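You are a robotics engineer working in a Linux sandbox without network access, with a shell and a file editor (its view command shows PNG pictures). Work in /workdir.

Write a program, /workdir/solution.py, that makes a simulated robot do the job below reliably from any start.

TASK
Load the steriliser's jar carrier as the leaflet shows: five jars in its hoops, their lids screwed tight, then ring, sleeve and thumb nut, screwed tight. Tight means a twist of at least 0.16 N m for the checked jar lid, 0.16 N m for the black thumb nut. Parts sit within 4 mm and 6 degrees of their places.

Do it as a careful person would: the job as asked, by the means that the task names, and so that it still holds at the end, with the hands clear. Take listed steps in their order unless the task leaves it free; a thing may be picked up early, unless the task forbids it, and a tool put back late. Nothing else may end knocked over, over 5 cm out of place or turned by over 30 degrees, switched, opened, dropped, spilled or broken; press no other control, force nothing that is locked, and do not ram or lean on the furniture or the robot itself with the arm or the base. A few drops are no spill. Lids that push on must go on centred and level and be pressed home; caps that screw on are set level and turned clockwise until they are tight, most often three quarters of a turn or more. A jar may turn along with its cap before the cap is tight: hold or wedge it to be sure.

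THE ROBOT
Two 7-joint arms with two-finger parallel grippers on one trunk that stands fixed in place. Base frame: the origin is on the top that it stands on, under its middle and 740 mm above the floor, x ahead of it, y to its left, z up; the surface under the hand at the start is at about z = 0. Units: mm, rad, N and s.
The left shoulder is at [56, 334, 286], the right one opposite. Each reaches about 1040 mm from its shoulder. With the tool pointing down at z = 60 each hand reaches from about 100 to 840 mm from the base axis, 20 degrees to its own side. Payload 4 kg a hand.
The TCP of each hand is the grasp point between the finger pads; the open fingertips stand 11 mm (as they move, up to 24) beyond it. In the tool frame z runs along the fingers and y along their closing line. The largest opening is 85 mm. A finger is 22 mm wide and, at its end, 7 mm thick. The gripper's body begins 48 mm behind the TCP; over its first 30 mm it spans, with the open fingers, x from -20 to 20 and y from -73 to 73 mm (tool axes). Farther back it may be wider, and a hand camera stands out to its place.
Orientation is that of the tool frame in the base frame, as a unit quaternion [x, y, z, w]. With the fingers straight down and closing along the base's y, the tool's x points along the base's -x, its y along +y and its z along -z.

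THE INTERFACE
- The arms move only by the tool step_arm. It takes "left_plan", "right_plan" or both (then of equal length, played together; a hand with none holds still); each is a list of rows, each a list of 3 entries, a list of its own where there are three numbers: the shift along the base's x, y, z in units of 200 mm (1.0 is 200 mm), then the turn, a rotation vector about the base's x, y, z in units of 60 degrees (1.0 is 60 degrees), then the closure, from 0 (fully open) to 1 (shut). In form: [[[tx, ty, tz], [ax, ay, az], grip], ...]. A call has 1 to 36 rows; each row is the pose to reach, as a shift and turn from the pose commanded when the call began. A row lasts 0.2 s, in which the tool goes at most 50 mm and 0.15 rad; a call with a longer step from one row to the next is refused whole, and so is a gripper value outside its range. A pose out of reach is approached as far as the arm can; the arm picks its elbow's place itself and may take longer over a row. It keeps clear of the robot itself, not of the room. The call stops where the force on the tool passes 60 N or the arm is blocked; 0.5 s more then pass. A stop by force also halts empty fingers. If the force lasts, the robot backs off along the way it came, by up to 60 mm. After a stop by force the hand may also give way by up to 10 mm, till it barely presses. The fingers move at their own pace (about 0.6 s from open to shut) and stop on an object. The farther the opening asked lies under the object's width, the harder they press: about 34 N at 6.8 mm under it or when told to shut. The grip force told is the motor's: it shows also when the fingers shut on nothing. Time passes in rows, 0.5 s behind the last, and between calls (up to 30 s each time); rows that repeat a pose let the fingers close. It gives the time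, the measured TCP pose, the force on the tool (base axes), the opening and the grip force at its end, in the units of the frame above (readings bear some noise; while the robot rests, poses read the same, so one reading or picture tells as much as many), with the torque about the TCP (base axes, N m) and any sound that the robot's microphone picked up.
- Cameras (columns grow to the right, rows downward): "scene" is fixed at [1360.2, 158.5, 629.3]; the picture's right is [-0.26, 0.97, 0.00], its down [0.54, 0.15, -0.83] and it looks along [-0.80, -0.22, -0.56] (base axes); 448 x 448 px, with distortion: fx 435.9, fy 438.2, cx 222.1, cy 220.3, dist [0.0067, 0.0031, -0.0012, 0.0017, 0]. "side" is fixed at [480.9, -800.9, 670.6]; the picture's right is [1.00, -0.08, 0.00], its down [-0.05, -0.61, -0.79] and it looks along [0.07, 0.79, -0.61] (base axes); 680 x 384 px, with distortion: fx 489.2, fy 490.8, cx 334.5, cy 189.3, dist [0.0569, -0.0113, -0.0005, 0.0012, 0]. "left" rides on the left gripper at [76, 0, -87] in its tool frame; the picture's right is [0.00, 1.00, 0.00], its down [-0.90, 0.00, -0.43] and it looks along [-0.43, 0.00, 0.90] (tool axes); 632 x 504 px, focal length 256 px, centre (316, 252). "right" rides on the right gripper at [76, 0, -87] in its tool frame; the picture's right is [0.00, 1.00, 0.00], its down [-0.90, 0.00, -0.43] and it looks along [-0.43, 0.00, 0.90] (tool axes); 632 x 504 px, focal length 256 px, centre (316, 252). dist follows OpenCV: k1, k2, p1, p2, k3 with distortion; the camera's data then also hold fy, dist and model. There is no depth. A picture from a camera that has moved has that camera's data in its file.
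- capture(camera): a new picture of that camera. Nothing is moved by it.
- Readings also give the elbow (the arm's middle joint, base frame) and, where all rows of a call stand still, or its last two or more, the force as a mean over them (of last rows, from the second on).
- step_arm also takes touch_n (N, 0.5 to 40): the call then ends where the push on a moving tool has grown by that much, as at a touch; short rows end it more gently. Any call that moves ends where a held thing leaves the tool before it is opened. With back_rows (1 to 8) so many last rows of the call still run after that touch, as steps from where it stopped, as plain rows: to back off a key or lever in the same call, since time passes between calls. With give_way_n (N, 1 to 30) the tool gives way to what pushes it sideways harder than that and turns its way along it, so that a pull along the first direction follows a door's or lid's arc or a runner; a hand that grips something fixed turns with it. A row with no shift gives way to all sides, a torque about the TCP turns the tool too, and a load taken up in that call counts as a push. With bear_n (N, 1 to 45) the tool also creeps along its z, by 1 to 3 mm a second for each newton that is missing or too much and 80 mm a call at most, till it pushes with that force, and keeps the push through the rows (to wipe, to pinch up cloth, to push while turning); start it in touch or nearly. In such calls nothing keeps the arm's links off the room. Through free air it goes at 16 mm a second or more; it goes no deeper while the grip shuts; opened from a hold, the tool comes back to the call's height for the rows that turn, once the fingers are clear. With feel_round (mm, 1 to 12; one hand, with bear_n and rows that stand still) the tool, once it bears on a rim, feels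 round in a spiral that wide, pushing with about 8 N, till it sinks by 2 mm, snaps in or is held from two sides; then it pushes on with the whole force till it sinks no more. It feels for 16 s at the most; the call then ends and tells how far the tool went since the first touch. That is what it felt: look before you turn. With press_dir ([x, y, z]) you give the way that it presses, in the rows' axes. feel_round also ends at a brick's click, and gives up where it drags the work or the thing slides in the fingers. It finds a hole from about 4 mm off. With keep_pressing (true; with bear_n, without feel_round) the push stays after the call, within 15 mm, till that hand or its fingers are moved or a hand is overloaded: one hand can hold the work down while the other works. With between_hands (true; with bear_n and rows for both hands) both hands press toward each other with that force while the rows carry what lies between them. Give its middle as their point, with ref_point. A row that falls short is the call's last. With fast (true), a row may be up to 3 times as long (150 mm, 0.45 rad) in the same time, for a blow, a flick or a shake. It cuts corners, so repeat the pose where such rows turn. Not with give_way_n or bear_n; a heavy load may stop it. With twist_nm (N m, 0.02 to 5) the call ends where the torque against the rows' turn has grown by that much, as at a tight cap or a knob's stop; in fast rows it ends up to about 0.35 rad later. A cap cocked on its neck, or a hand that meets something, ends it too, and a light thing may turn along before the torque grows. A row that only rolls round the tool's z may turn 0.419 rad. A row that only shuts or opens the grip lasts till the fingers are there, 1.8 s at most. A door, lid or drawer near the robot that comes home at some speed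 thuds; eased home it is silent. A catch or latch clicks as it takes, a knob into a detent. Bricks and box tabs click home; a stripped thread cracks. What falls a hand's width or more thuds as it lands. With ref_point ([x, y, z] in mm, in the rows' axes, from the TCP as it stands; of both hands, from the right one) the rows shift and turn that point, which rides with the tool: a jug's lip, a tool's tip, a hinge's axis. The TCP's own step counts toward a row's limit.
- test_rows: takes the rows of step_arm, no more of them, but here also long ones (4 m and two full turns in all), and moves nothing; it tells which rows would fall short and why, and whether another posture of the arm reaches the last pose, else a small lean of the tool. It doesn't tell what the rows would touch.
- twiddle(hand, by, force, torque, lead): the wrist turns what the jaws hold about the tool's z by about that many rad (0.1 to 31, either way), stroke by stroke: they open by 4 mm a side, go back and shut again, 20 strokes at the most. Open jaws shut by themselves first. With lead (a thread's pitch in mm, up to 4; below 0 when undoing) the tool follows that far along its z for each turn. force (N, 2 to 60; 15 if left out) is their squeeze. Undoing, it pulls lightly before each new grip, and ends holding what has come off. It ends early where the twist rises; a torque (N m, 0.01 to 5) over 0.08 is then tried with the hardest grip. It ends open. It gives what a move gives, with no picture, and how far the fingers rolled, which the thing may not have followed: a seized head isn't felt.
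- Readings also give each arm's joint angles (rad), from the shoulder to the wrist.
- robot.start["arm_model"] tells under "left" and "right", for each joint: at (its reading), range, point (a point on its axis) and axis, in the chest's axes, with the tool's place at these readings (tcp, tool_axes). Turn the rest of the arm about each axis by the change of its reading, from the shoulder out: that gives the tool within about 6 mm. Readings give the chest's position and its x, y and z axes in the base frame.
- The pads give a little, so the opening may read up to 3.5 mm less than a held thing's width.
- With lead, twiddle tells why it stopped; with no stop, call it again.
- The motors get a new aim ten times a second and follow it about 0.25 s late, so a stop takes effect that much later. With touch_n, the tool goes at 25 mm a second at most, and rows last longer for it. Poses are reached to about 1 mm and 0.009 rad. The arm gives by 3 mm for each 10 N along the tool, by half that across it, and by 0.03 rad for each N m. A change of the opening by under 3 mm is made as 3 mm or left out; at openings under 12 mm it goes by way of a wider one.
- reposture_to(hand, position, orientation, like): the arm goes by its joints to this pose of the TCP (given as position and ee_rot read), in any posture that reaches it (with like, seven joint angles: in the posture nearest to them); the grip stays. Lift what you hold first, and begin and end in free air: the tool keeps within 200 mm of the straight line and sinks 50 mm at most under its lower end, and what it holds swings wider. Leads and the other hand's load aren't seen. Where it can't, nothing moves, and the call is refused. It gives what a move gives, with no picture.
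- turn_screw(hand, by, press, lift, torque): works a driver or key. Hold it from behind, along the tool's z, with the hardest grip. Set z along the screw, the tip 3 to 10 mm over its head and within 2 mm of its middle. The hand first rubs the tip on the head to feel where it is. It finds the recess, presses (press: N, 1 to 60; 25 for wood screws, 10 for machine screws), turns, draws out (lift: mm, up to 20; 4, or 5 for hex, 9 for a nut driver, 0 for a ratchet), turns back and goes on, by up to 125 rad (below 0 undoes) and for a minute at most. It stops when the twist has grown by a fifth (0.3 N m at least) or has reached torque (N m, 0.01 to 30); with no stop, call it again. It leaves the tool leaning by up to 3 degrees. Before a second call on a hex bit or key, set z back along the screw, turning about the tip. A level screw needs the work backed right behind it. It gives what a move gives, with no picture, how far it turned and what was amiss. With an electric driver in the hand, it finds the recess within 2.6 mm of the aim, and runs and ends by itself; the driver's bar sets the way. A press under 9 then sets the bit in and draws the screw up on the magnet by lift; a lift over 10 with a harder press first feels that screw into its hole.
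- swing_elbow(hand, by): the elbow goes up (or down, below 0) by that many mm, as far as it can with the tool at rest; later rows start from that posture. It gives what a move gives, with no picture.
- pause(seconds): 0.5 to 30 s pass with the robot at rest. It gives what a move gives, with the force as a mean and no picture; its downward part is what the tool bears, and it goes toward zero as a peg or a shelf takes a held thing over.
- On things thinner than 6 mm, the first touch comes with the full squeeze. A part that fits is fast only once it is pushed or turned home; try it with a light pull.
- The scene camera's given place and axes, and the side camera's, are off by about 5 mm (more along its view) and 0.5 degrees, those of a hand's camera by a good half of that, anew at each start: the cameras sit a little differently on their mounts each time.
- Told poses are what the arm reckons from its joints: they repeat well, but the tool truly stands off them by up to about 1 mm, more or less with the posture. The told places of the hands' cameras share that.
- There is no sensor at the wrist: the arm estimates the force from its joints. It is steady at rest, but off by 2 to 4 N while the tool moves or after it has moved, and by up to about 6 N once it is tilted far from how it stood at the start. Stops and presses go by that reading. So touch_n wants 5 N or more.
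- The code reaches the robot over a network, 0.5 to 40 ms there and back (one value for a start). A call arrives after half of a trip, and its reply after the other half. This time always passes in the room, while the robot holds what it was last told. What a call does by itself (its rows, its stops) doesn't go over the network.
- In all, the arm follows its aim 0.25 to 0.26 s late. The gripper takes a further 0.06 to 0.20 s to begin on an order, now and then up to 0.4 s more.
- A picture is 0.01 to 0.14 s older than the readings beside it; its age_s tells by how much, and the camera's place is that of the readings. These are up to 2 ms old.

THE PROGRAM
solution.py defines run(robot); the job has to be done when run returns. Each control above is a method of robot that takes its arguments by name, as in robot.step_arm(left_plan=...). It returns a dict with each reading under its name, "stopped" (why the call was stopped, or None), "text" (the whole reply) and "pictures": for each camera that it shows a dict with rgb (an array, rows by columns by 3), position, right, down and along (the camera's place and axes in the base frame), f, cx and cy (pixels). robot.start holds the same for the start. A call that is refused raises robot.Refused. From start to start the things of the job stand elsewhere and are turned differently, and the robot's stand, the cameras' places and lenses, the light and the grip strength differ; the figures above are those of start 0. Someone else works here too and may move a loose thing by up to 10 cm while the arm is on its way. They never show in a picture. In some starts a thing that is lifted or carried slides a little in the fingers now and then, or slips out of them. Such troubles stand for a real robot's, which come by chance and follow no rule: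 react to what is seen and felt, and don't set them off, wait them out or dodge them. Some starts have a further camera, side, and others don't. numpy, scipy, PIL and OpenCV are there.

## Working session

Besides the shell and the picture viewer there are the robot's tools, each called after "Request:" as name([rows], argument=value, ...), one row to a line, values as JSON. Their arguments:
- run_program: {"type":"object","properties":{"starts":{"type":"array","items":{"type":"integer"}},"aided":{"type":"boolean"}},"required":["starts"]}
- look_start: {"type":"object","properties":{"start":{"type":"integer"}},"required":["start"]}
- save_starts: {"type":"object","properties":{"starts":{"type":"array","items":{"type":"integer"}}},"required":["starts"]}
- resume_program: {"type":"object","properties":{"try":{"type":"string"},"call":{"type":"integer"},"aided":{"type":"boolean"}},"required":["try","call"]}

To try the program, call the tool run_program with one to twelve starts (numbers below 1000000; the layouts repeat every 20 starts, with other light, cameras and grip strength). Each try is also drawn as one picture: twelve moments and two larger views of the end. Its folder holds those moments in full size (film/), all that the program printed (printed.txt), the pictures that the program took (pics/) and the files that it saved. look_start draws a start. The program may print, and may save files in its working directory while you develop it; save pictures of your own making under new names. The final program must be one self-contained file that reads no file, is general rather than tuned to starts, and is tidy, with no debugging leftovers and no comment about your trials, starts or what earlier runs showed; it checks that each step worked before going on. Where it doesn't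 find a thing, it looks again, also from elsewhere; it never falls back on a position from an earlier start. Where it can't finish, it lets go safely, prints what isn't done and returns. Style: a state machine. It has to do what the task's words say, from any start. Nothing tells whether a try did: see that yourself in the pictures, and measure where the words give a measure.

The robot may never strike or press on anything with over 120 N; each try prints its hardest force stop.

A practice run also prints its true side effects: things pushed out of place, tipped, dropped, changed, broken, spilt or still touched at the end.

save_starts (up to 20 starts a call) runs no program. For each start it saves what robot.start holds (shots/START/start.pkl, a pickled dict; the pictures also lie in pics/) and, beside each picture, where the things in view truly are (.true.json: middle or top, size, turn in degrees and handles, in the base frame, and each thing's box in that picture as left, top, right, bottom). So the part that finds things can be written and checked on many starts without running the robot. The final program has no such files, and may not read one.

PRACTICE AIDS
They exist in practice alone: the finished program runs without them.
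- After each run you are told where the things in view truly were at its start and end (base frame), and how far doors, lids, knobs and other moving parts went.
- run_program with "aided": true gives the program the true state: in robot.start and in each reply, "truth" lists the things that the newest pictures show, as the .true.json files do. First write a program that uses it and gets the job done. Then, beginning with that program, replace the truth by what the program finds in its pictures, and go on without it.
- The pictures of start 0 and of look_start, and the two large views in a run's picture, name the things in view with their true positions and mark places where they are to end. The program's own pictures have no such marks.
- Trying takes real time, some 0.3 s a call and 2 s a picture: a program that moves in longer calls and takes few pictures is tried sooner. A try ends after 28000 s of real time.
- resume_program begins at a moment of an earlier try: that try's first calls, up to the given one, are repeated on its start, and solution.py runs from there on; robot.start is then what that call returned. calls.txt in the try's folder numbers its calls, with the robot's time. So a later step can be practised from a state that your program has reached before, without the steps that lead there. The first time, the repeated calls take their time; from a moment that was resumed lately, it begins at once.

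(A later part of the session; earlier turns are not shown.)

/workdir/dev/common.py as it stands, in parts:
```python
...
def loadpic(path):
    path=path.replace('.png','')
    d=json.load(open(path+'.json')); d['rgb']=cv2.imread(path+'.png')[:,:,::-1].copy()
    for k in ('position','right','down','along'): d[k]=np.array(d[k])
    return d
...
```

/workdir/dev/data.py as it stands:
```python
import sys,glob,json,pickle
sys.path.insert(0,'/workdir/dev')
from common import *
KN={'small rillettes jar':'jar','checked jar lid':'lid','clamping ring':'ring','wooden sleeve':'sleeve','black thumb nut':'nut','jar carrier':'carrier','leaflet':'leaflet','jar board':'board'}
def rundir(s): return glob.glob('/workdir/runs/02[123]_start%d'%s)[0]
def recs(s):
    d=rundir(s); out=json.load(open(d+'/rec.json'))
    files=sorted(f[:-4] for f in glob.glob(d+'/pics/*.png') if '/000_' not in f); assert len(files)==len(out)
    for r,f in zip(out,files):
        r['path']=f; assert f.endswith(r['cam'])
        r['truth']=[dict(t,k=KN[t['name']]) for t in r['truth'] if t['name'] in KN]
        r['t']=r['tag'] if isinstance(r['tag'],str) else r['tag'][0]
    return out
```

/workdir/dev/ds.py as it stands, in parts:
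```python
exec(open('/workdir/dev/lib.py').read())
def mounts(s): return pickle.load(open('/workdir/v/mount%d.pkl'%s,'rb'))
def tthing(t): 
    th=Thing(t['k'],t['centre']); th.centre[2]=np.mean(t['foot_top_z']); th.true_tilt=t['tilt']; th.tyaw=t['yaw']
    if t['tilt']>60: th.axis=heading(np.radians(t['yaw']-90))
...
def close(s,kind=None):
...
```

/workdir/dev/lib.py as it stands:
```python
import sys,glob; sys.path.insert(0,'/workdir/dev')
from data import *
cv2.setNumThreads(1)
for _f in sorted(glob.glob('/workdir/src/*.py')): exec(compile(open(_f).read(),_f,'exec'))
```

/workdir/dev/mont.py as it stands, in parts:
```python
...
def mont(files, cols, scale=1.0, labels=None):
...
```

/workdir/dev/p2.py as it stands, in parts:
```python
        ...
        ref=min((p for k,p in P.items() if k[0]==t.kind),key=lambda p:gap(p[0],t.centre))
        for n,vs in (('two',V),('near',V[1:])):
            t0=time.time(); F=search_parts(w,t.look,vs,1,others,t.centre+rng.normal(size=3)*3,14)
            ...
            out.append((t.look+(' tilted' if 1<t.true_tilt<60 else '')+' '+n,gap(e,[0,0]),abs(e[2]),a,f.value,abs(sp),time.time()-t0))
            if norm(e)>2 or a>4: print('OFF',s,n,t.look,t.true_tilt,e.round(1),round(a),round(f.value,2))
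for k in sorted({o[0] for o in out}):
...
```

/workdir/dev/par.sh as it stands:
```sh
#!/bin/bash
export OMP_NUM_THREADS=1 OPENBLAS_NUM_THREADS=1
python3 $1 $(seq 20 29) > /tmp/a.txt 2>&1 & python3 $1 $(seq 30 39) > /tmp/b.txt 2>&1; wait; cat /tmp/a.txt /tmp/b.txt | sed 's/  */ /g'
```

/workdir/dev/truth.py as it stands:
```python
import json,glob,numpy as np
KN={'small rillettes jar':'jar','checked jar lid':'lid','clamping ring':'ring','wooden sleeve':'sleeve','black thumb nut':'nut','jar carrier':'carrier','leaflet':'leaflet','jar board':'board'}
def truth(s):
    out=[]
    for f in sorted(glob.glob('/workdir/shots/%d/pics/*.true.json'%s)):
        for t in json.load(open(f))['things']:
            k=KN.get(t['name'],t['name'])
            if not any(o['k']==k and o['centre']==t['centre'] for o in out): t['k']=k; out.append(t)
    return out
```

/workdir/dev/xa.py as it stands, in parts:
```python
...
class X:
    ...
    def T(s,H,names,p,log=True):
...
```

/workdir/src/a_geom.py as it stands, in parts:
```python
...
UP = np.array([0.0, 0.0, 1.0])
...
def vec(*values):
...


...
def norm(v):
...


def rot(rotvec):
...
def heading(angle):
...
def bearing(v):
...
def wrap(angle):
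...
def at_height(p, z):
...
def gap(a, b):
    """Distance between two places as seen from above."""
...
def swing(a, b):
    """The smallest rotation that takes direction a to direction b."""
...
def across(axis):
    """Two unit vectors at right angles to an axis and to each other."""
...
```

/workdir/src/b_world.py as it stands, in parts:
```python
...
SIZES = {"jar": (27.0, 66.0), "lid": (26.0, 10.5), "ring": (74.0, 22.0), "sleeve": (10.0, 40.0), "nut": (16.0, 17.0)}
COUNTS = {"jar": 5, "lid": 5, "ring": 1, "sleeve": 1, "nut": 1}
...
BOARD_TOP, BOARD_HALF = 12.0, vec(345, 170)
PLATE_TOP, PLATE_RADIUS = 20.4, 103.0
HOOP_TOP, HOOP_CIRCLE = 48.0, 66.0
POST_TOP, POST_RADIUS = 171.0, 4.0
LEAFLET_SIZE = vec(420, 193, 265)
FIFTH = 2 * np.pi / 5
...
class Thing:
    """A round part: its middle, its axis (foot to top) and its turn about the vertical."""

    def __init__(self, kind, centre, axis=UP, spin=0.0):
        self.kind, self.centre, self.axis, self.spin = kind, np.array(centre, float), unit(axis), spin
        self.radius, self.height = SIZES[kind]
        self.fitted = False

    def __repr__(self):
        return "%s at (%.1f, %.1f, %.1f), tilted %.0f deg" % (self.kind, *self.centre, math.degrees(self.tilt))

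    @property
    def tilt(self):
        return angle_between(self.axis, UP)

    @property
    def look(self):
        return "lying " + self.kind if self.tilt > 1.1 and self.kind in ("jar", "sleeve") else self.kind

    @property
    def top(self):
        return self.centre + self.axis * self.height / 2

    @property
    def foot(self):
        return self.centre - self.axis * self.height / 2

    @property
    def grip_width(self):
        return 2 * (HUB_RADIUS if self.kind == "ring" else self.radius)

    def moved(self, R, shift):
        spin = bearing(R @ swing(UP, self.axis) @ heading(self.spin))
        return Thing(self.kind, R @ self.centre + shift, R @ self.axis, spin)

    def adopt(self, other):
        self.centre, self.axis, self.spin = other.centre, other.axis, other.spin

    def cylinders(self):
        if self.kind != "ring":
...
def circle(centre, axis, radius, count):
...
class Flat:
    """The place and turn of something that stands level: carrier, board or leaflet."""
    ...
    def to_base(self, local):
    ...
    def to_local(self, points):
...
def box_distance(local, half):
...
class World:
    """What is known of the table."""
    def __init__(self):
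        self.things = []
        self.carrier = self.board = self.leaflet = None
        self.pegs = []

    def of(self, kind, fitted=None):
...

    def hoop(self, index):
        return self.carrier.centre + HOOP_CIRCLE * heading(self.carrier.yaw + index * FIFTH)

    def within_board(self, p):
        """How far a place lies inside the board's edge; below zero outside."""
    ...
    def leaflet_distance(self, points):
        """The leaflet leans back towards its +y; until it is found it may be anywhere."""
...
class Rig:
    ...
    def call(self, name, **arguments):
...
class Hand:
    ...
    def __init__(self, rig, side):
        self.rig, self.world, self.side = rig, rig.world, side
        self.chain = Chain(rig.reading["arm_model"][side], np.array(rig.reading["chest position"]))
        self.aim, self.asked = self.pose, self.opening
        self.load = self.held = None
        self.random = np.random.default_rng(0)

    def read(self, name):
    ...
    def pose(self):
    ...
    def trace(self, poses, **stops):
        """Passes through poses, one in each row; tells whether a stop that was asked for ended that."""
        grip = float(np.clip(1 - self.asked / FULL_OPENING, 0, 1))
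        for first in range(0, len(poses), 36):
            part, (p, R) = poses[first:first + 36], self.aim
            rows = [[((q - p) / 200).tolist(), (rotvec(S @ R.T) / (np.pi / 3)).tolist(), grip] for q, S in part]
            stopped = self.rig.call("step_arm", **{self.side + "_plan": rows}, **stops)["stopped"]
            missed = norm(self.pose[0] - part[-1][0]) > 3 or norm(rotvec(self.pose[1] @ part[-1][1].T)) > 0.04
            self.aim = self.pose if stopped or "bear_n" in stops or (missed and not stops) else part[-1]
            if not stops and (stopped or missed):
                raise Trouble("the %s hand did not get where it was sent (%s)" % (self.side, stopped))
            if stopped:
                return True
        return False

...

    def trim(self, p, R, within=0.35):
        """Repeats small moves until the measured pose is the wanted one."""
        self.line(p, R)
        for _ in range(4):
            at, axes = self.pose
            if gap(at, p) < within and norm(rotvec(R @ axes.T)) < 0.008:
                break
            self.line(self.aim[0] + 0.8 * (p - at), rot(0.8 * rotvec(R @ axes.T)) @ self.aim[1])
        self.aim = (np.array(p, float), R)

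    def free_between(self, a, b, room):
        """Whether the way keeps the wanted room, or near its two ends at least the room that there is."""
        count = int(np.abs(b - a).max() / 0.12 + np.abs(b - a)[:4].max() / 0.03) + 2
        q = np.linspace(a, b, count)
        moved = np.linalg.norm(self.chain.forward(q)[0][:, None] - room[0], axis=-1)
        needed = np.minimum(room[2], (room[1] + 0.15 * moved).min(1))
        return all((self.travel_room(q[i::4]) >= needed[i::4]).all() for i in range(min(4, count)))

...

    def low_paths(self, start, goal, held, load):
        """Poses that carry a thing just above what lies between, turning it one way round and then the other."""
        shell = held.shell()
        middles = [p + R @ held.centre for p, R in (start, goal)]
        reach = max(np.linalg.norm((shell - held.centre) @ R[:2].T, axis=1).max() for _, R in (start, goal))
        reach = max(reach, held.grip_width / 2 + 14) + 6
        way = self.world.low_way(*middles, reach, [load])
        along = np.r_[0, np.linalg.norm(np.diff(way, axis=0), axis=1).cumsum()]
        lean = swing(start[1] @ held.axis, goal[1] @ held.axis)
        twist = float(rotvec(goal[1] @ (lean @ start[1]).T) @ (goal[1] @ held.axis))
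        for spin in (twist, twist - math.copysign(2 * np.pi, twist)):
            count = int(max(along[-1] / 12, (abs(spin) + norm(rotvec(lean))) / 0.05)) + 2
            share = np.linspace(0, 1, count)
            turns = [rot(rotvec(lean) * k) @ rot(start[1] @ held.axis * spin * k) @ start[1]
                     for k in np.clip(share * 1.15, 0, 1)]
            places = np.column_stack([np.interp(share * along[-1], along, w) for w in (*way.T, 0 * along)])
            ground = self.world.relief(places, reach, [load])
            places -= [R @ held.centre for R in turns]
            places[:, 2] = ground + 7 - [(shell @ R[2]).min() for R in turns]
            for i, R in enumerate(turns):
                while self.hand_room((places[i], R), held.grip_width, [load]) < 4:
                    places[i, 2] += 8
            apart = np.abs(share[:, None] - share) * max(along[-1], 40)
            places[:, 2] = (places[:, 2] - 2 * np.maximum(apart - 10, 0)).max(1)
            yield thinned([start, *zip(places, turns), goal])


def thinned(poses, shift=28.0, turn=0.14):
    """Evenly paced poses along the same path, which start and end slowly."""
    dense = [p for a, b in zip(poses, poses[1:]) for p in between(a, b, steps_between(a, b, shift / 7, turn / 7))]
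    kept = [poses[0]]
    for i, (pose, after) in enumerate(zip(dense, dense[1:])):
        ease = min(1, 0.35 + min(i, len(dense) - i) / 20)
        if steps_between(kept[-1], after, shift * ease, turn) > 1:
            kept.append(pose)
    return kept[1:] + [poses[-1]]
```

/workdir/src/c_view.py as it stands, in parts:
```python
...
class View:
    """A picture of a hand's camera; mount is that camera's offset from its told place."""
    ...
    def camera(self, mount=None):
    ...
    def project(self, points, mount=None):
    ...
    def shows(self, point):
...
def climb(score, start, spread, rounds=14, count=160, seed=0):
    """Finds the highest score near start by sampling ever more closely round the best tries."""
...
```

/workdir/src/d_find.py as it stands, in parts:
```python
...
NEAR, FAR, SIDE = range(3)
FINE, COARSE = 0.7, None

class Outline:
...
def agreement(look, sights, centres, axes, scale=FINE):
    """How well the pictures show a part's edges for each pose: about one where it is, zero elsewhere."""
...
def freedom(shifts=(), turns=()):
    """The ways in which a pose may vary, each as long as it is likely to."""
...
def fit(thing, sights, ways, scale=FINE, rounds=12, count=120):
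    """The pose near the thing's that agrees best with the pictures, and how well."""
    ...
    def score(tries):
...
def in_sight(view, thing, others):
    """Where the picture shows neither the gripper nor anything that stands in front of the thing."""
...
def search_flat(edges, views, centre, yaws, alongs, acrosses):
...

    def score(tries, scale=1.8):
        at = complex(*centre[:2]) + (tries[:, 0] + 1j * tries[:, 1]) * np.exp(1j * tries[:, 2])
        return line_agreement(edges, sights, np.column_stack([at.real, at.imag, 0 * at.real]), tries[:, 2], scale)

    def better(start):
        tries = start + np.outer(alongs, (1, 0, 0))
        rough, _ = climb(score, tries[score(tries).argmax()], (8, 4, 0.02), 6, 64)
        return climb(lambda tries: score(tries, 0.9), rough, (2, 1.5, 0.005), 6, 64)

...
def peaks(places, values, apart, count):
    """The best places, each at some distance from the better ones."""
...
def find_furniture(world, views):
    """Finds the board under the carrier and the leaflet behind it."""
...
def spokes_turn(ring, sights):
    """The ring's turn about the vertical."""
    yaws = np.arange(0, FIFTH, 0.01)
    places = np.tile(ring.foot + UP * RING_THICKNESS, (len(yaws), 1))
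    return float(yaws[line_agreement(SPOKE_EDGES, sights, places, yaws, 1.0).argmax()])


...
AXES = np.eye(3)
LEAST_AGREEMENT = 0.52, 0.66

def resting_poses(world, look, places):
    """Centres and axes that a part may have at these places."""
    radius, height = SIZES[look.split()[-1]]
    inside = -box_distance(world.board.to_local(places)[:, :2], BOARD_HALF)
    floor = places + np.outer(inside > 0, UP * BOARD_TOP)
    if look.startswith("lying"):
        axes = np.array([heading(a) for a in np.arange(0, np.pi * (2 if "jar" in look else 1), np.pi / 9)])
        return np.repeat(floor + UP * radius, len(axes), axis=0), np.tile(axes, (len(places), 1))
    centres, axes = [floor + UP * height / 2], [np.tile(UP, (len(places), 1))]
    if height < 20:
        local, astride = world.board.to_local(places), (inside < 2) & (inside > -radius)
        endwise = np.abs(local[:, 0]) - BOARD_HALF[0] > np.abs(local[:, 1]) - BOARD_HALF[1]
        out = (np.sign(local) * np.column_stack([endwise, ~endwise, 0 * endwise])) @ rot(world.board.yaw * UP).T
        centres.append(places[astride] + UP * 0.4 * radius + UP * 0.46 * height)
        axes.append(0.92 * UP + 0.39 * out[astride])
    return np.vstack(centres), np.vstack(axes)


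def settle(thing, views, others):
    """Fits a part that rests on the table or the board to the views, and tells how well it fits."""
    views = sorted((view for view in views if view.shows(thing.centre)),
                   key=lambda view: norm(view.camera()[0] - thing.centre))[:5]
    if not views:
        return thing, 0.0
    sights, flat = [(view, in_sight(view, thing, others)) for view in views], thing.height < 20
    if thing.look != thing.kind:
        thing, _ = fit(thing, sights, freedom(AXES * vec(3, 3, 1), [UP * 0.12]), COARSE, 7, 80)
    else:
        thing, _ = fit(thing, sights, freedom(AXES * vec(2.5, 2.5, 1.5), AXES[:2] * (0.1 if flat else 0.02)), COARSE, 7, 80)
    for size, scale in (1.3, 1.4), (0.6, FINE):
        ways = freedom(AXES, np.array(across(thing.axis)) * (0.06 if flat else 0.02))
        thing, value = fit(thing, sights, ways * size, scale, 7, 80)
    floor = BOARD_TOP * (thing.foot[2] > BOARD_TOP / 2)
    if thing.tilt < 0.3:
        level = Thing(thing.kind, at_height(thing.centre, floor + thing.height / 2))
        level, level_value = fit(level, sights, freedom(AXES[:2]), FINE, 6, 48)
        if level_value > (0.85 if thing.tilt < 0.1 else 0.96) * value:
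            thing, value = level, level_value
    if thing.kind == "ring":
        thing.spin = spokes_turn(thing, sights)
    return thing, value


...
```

```bash
cd /workdir && python3 - <<'EOF'
import re
p='src/b_world.py'; s=open(p).read()
s=s.replace('''        self.fitted = False

''','''        self.slot, self.screwed, self.tight = None, False, False

''',1)
s=s.replace('''    """A round part: its middle, its axis (foot to top) and its turn about the vertical."""''','''    """A round part: its middle, its axis (foot to top), its turn about the vertical and its slot in the carrier."""''')
s=s.replace('''    @property
    def tilt(self):''','''    @property
    def fitted(self):
        return self.slot is not None

    @property
    def flat(self):
        return self.height < self.radius * 1.5

    @property
    def tilt(self):''',1)
s=s.replace('''    def adopt(self, other):''','''    def held_from(self, pose):
        """The same thing in the frame of a tool pose."""
        return self.moved(pose[1].T, -pose[1].T @ pose[0])

    def adopt(self, other):''',1)
s=s.replace('''        spin = bearing(R @ swing(UP, self.axis) @ heading(self.spin))
        return Thing(self.kind, R @ self.centre + shift, R @ self.axis, spin)''','''        spin = bearing(swing(UP, R @ self.axis).T @ R @ swing(UP, self.axis) @ heading(self.spin))
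        return Thing(self.kind, R @ self.centre + shift, R @ self.axis, spin)''')
s=s.replace('''        self.carrier = self.board = self.leaflet = None
''','''        self.carrier = self.post = self.board = self.leaflet = None
''')
s=s.replace('''    def hoop(self, index):
        return self.carrier.centre + HOOP_CIRCLE * heading(self.carrier.yaw + index * FIFTH)
''','''    def fitted(self):
        return [t for t in self.things if t.fitted]

    def in_slot(self, kind, slot):
        return next((t for t in self.of(kind) if t.slot == slot), None)

    def free_slots(self, kind):
        return [slot for slot in range(COUNTS[kind]) if self.in_slot(kind, slot) is None]

    def seat(self, kind, slot):
        """A part as it stands when it has just been set in its slot."""
        if kind == "jar":
            place = self.carrier.centre + HOOP_CIRCLE * heading(self.carrier.yaw + slot * FIFTH)
        else:
            place = self.in_slot("jar", slot).top if kind == "lid" else self.post
        return Thing(kind, at_height(place, SEATS[kind] + SIZES[kind][1] / 2), UP, self.carrier.yaw)
''')
s=s.replace('''LEAFLET_SIZE = vec''','''SEATS = {"jar": PLATE_TOP, "lid": 80.3, "ring": 88.3, "sleeve": 110.3, "nut": 159.0}
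ENTRIES = {"jar": HOOP_TOP, "lid": 86.4, "ring": POST_TOP, "sleeve": POST_TOP, "nut": POST_TOP}
SCREWED_DOWN = {"lid": 77.8, "nut": 150.6}
LEAFLET_SIZE = vec''',1)
s=s.replace('''        self.load = self.held = None
        self.random''','''        self.load = self.held = None
        self.mount = np.zeros(6)
        self.random''')
s=s.replace('''    @property
    def other(self):''','''    @property
    def push(self):
        return float(self.read("wrist_force")[2])

    @property
    def twist(self):
        return float(self.read("torque")[2])

    @property
    def carried(self):
        return self.held.moved(self.pose[1], self.pose[0])

    def grips(self, thing):
        """Whether the fingers press on something as wide as this thing."""
        return self.read("gripper_force") > 10 and -8 < self.opening - thing.grip_width < 4

    def look(self):
        return View(self.rig.call("capture", camera=self.side)["pictures"][self.side], self.mount, self.opening)

    @property
    def other(self):''',1)
a=s.index('    def trim('); b=s.index('    def free_between(')
s=s[:a]+s[b:]
s=s.replace('''            if not stops and (stopped or missed):
''','''            if not stops and (stopped or missed) or self.load is not None and "left the tool" in (stopped or ""):
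''')
a=s.index('    def low_paths(')
b=s.index('def thinned(')
s=s[:a].rstrip()+'\n'
open(p,'w').write(s)
p='src/d_find.py'; s=open(p).read()
s=s.replace('def score(tries, scale=1.8):','def score(tries, scale=MEDIUM):').replace('score(tries, 0.9)','score(tries, FINE)').replace('places, yaws, 1.0)','places, yaws, FINE)')
s=s.replace('FINE, COARSE = 0.7, None','FINE, MEDIUM, COARSE = 0.7, 1.4, None').replace('(1.3, 1.4), (0.6, FINE)','(1.3, MEDIUM), (0.6, FINE)')
open(p,'w').write(s)
EOF
cat > dev/f1.py <<'EOF'
exec(open('/workdir/dev/ds.py').read())
for s in map(int,sys.argv[1:]):
    M=mounts(s); RR=recs(s); R=[r for r in RR if r['cam'] in M and r['t'] in('survey',)]; T={t['k']:t for r in RR[:8] for t in r['truth']}
    V=[View(loadpic(r['path']),M[r['cam']],85) for r in R]
    w=World(); w.carrier=Flat(*T['carrier']['centre'][:2],0)
    try: find_furniture(w,V); print(s,[(round(gap(f.centre,T[k]['centre']),1),round(np.degrees(wrap(f.yaw-np.radians(T[k]['yaw']))),1)) for f,k in((w.board,'board'),(w.leaflet,'leaflet'))],end=' ')
    except Trouble as e: print(s,e)
EOF
dev/par.sh dev/f1.py | sed 's/np.float64//g'
```

```text
20 [(1.3, (0.1)), (1.5, (0.0))] 21 [(0.5, (0.2)), (1.5, (0.4))] 22 [(2.0, (0.2)), (2.2, (-0.4))] 23 [(0.4, (0.2)), (1.3, (-0.2))] 24 [(1.0, (0.1)), (1.1, (0.3))] 25 [(1.5, (-0.4)), (2.4, (0.3))] 26 [(0.5, (0.1)), (1.1, (-0.3))] 27 [(1.6, (-0.1)), (1.7, (-0.3))] 28 [(1.2, (0.1)), (2.2, (0.2))] 29 [(1.1, (-0.1)), (1.9, (0.6))] 30 [(0.2, (-0.1)), (2.0, (0.2))] 31 [(1.0, (-0.1)), (2.0, (0.3))] 32 [(0.4, (0.0)), (0.6, (0.2))] 33 [(1.2, (0.0)), (0.3, (-0.3))] 34 [(0.9, (0.1)), (0.5, (0.4))] 35 [(1.1, (0.3)), (0.2, (0.2))] 36 [(0.4, (0.1)), (1.2, (0.4))] 37 [(1.3, (-0.1)), (0.4, (-0.2))] 38 [(1.0, (0.1)), (2.0, (0.1))] 39 [(1.0, (0.0)), (1.8, (-0.1))] 
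```

```bash
cd /workdir && cat > dev/t2.py <<'EOF'
exec(open('/workdir/dev/lib.py').read())
from truth import truth
for s in range(20):
    T=truth(s); b=[t for t in T if t['k']=='board'][0]; w=World(); w.board=Flat(*b['centre'][:2],np.radians(b['yaw'])); o=[]
    for t in T:
        if t['k'] in('lid','nut') and (t['tilt']>0 or -w.within_board(t['centre'])>-3 and -w.within_board(t['centre'])<SIZES[t['k']][0]+3):
            r,h=SIZES[t['k']]; d=-w.within_board(t['centre']); th=0.4
            for _ in range(20): th=math.atan2(12,d-h/2*math.sin(th)+r*math.cos(th))
            o.append('%s d%.1f tilt %d model %.0f z %s %s'%(t['k'],d,t['tilt'],np.degrees(th),t['centre'][2],t['foot_top_z']))
    if o: print(s,b['size'] if s==0 else '',*o,sep=' | ')
EOF
python3 dev/t2.py
```

```text
0 | [690.0, 340.0, 26.0] | lid d6.1 tilt 24 model 23 z 15.0 [-5.0, 35.0] | nut d11.4 tilt 24 model 30 z 11.0 [-5.0, 28.0]
1 |  | lid d8.2 tilt 21 model 22 z 14.0 [-1.0, 29.0]
6 |  | lid d16.0 tilt 17 model 17 z 13.0 [0.0, 26.0]
8 |  | lid d16.3 tilt 17 model 17 z 13.0 [-2.0, 28.0]
9 |  | lid d7.5 tilt 23 model 22 z 15.0 [-4.0, 33.0]
10 |  | lid d7.5 tilt 22 model 22 z 15.0 [0.0, 30.0]
11 |  | lid d10.3 tilt 20 model 20 z 14.0 [-2.0, 29.0] | nut d11.4 tilt 21 model 30 z 11.0 [-5.0, 27.0]
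12 |  | lid d7.0 tilt 23 model 22 z 15.0 [-1.0, 31.0]
13 |  | lid d8.0 tilt 22 model 22 z 15.0 [-3.0, 32.0]
15 |  | lid d3.0 tilt 28 model 27 z 17.0 [-3.0, 36.0] | lid d3.0 tilt 27 model 27 z 16.0 [-5.0, 38.0]
18 |  | lid d-1.7 tilt 0 model 37 z 17.0 [12.0, 23.0] | nut d17.7 tilt 0 model 22 z 9.0 [0.0, 17.0]
19 |  | lid d7.5 tilt 22 model 22 z 15.0 [-4.0, 33.0] | lid d2.0 tilt 16 model 28 z 12.0 [-2.0, 26.0]
```

```bash
cd /workdir && python3 - <<'EOF'
p='src/d_find.py'; s=open(p).read()
a=s.index('def resting_poses(')
s=s[:a]+'''def astride(world, kind, places):
    """Centres and axes of a flat part that leans from the table on the board's edge."""
    radius, height = SIZES[kind]
    local = world.board.to_local(places)[:, :2]
    beyond = np.abs(local) - BOARD_HALF
    out = np.maximum(beyond, 0) + 1e-3 * (beyond == beyond.max(1, keepdims=True))
    away = np.linalg.norm(out, axis=1)
    out = np.pad(np.sign(local) * out / away[:, None], ((0, 0), (0, 1))) @ rot(world.board.yaw * UP).T
    tilt = np.full(len(places), 0.4)
    for _ in range(4):
        tilt = np.arctan2(BOARD_TOP, away - height / 2 * np.sin(tilt) + radius * np.cos(tilt))
    sin, cos = np.sin(tilt)[:, None], np.cos(tilt)[:, None]
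    return places * (1, 1, 0) + UP * (radius * sin + height / 2 * cos), UP * cos + out * sin


def resting_poses(world, look, places):
    """Centres and axes that a part may have at these places."""
    kind = look.split()[-1]
    radius, height = SIZES[kind]
    inside = -box_distance(world.board.to_local(places)[:, :2], BOARD_HALF)
    floor = places + np.outer(inside > 0, UP * BOARD_TOP)
    if look != kind:
        axes = np.array([heading(a) for a in np.arange(0, np.pi * (2 if kind == "jar" else 1), np.pi / 9)])
        return np.repeat(floor + UP * radius, len(axes), axis=0), np.tile(axes, (len(places), 1))
    poses = [(floor + UP * height / 2, np.tile(UP, (len(places), 1)))]
    if kind in ("lid", "nut"):
        poses.append(astride(world, kind, places[(inside < 2) & (inside > -radius)]))
    return tuple(np.vstack(column) for column in zip(*poses))


def at_rest(world, thing, sights):
    """The best fit among the poses near the thing's in which it would plainly rest, and how well it fits."""
    inside, results = world.within_board(thing.centre), []
    for floor in {BOARD_TOP * (inside > margin) for margin in (-4, 4)}:
        if thing.look != thing.kind:
            lying = Thing(thing.kind, at_height(thing.centre, floor + thing.radius), at_height(thing.axis, 0))
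            results.append(fit(lying, sights, freedom(AXES[:2], [UP * 0.03]), FINE, 7, 64))
        else:
            level = Thing(thing.kind, at_height(thing.centre, floor + thing.height / 2))
            results.append(fit(level, sights, freedom(AXES[:2] * 1.5), FINE, 7, 64))
    if thing.kind in ("lid", "nut") and -thing.radius < inside < 3:
        def poses(tries):
            return astride(world, thing.kind, np.pad(tries, ((0, 0), (0, 1))))

        best, value = climb(lambda tries: agreement(thing.look, sights, *poses(tries)), thing.centre[:2], (2, 2), 7, 64)
        results.append((Thing(thing.kind, *(column[0] for column in poses(best[None]))), value))
    return max(results, key=lambda result: result[1])


def sights_of(thing, views, others):
    """The nearest views that show the thing, each with what of it is not hidden."""
    views = sorted((view for view in views if view.shows(thing.centre)),
                   key=lambda view: norm(view.camera()[0] - thing.centre))
    return [(view, in_sight(view, thing, others)) for view in views[:5]]


def settle(world, thing, views, others):
    """Fits a loose part to the views, and tells how well it fits."""
    sights, give = sights_of(thing, views, others), 0.07 if thing.flat else 0.02
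    if not sights:
        return thing, 0.0
    if thing.look != thing.kind:
        ways = freedom(AXES * vec(3, 3, 1), [UP * 0.12])
    else:
        ways = freedom(AXES * vec(2.5, 2.5, 1.5), AXES[:2] * give)
    thing, _ = fit(thing, sights, ways, COARSE, 7, 80)
    for size, scale in (1.3, MEDIUM), (0.6, FINE):
        thing, value = fit(thing, sights, freedom(AXES, np.array(across(thing.axis)) * give) * size, scale, 7, 80)
    resting, resting_value = at_rest(world, thing, sights)
    if resting_value > 0.86 * value:
        thing, value = resting, resting_value
    if thing.kind == "ring":
        thing.spin = spokes_turn(thing, sights)
    return thing, value


def search_parts(world, look, views, count, others, around=None, reach=150):
    """Up to count parts that look like this, best first; on and beside the board, or round a place."""
    kind = look.split()[-1]
    step = (3.0 if SIZES[kind][0] < 20 else 4.0) * (1.4 if look != kind else 1)
    half = (540, 290) if around is None else (reach, reach)
    places = np.stack(np.meshgrid(*(np.arange(-h, h, step) for h in half), [0.0]), -1).reshape(-1, 3)
    places = world.board.to_base(places + (0, 20, 0)) if around is None else places + at_height(around, 0)
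    free = (world.leaflet_distance(places + UP * 10) > 0) & (places[:, 0] > 40)
    for centre, radius in [(world.carrier.centre, PLATE_RADIUS)] + [(t.centre, t.radius) for t in others]:
        free &= np.linalg.norm(places[:, :2] - centre[:2], axis=1) > radius + 0.5 * min(SIZES[kind])
    if not free.any():
        return []
    centres, axes = resting_poses(world, look, places[free])
    sights = [(view, view.clear) for view in views]
    values = np.concatenate([agreement(look, sights, centres[i:i + 4000], axes[i:i + 4000], COARSE)
                             for i in range(0, len(centres), 4000)])
    poses = peaks(np.hstack([centres, axes]), values, 0.8 * SIZES[kind][0] + 6, count + (3 if reach > 30 else 1))
    guesses = [Thing(kind, pose[:3], pose[3:]) for pose in poses]
    if look == "lying jar":
        guesses += [Thing(kind, guess.centre - shift * guess.axis, -guess.axis) for guess in guesses[:count + 1]
                    for shift in (-6, 6)]
    kept = []
    for thing, value in sorted((settle(world, guess, views, others) for guess in guesses), key=lambda fit: -fit[1]):
        if value > LEAST_AGREEMENT[look != kind] and all(gap(thing.centre, t.centre) > 1.3 * t.radius for t in kept):
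            thing.value=value
            kept.append(thing)
    return kept[:count]
'''
open(p,'w').write(s)
p='src/b_world.py'; s=open(p).read()
s=s.replace('''        return self.height < self.radius * 1.5''','''        return self.kind in ("lid", "nut", "ring")''')
open(p,'w').write(s)
p='src/d_find.py'; s=open(p).read()
s=s.replace('0.07 if thing.flat else 0.02','0.07 if thing.kind in ("lid", "nut") else 0.02')
open(p,'w').write(s)
p='dev/p2.py'; s=open(p).read()
s=s.replace("(('two',V),('near',V[1:]))","(('two',V),)").replace("if norm(e)>2 or a>4:","if norm(e)>2 or a>4 or abs(np.degrees(f.tilt)-t.true_tilt)>4:").replace("round(a),","round(a),round(np.degrees(f.tilt)),")
open(p,'w').write(s)
EOF
dev/par.sh dev/p2.py
```

```text
OFF 20 two nut 24 [-0.9 1.1 2.2] 7 24 0.88
OFF 26 two lid 17 [ 0. -0.1 -0.1] 6 24 1.06
jar two 49 mean [0.25 0. 0. 1.07 0. 0.14] max [0.57 0. 0. 0. ] min 0.92
lid tilted two 5 mean [0.13 0.2 1.74 0.97 0. 0.14] max [0.2 0.49 5.77 0. ] min 0.74
lid two 45 mean [0.26 0.25 0. 1.04 0. 0.13] max [0.54 0.25 0. 0. ] min 0.82
lying jar two 1 mean [0.66 1.27 0.38 1.23 0. 0.23] max [0.66 1.27 0.38 0. ] min 1.23
lying sleeve two 1 mean [1.4 0.8 2.5 0.9 0. 0.17] max [1.4 0.8 2.5 0. ] min 0.9
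nut tilted two 1 mean [1.48 2.18 6.81 0.88 0. 0.19] max [1.48 2.18 6.81 0. ] min 0.88
nut two 9 mean [0.29 0. 0. 1.1 0. 0.15] max [0.72 0. 0. 0. ] min 0.96
ring two 10 mean [0.31 0. 0. 1.16 0.43 0.13] max [0.69 0. 0. 1.17] min 0.93
sleeve two 9 mean [0.27 0. 0. 1.13 0. 0.17] max [0.67 0. 0. 0. ] min 0.69
OFF 30 two lid 0 [-0.4 -0.3 -1.2] 12 12 1.17
OFF 36 two sleeve 0 [-1. 1.7 5.9] 3 3 1.1
OFF 37 two lying jar 90 [0.1 0.1 1.1] 179 90 1.16
MISS 37 two jar at (523.0, -184.0, 45.0), tilted 0 deg
OFF 38 two lying jar 90 [0.2 0.7 1.2] 179 90 1.28
jar two 44 mean [0.21 0. 0. 1.09 0. 0.14] max [0.65 0. 0. 0. ] min 0.88
lid tilted two 8 mean [0.38 0.32 0.94 1. 0. 0.14] max [0.76 0.87 1.86 0. ] min 0.87
lid two 42 mean [0.29 0.27 0.29 1.06 0. 0.13] max [ 0.77 1.24 12.35 0. ] min 0.87
lying jar two 5 mean [ 0.35 0.65 71.81 1.25 0. 0.25] max [ 0.7 1.2 179. 0. ] min 1.16
lying sleeve two 1 mean [0.35 0.15 0.41 0.91 0. 0.18] max [0.35 0.15 0.41 0. ] min 0.91
nut tilted two 1 mean [0.86 0.79 3.09 1.14 0. 0.17] max [0.86 0.79 3.09 0. ] min 1.14
nut two 9 mean [0.38 0. 0. 1.07 0. 0.16] max [0.93 0. 0. 0. ] min 0.88
ring two 10 mean [0.19 0. 0. 1.15 0.24 0.13] max [0.38 0. 0. 0.6 ] min 0.97
sleeve two 9 mean [0.48 0.66 0.31 1.2 0. 0.17] max [2.04 5.9 2.78 0. ] min 0.89
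```

```bash
cd /workdir && cat > dev/p3.py <<'EOF'
exec(open('/workdir/dev/ds.py').read())
def draw(view,things,centre,half=75,zoom=2):
    im=gam(view.rgb[:,:,::-1].astype(np.uint8),0.7); c=view.project(centre).round().astype(int)
    M=np.array([[zoom,0,-(c[0]-half)*zoom],[0,zoom,-(c[1]-half)*zoom]],float); im=cv2.warpAffine(im,M,(2*half*zoom,)*2,flags=cv2.INTER_CUBIC)
    for t,col in things:
        for P,n in((t.top,24),(t.foot,8)):
            for u in view.project(circle(P,t.axis,23.5 if t.kind=='jar' else t.radius,n)): cv2.circle(im,tuple((M[:,:2]@u+M[:,2]).round().astype(int)),1,col,-1)
    return im
if __name__=='__main__':
  ims=[]
  for s,look in((37,'lying jar'),(38,'lying jar'),(30,'lid'),(36,'sleeve'),(26,'lid')):
    RR=recs(s); T={t['k']:t for r in RR[:8] for t in r['truth']}
    w=World(); w.carrier=Flat(*T['carrier']['centre'][:2],0); w.board,w.leaflet=[Flat(*T[k]['centre'][:2],np.radians(T[k]['yaw'])) for k in('board','leaflet')]
    for t,V,TT in close(s):
        if t.look!=look: continue
        others=[tthing(o) for o in TT if o['k'] in SIZES and gap(o['centre'],t.centre)>5]
        f=search_parts(w,t.look,V,1,others,t.centre,14)[0]
        if abs(np.degrees(f.tilt)-t.true_tilt)>2.5 or (look=='lying jar' and f.axis@t.axis<0): print(s,t,f,w.within_board(t.centre)); ims+=[draw(v,[(f,(0,255,0))],f.centre) for v in V]
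  cv2.imwrite('/workdir/v/m.png',mont(ims,4))
EOF
python3 dev/p3.py
```

```text
37 jar at (304.0, -349.0, 27.0), tilted 90 deg jar at (303.0, -348.0, 27.0), tilted 90 deg -56.636651713959
38 jar at (244.0, -362.0, 26.5), tilted 90 deg jar at (245.4, -360.7, 27.0), tilted 90 deg -58.75797205751866
26 lid at (562.0, 231.0, 13.0), tilted 0 deg lid at (562.2, 230.8, 12.6), tilted 24 deg -16.0
```

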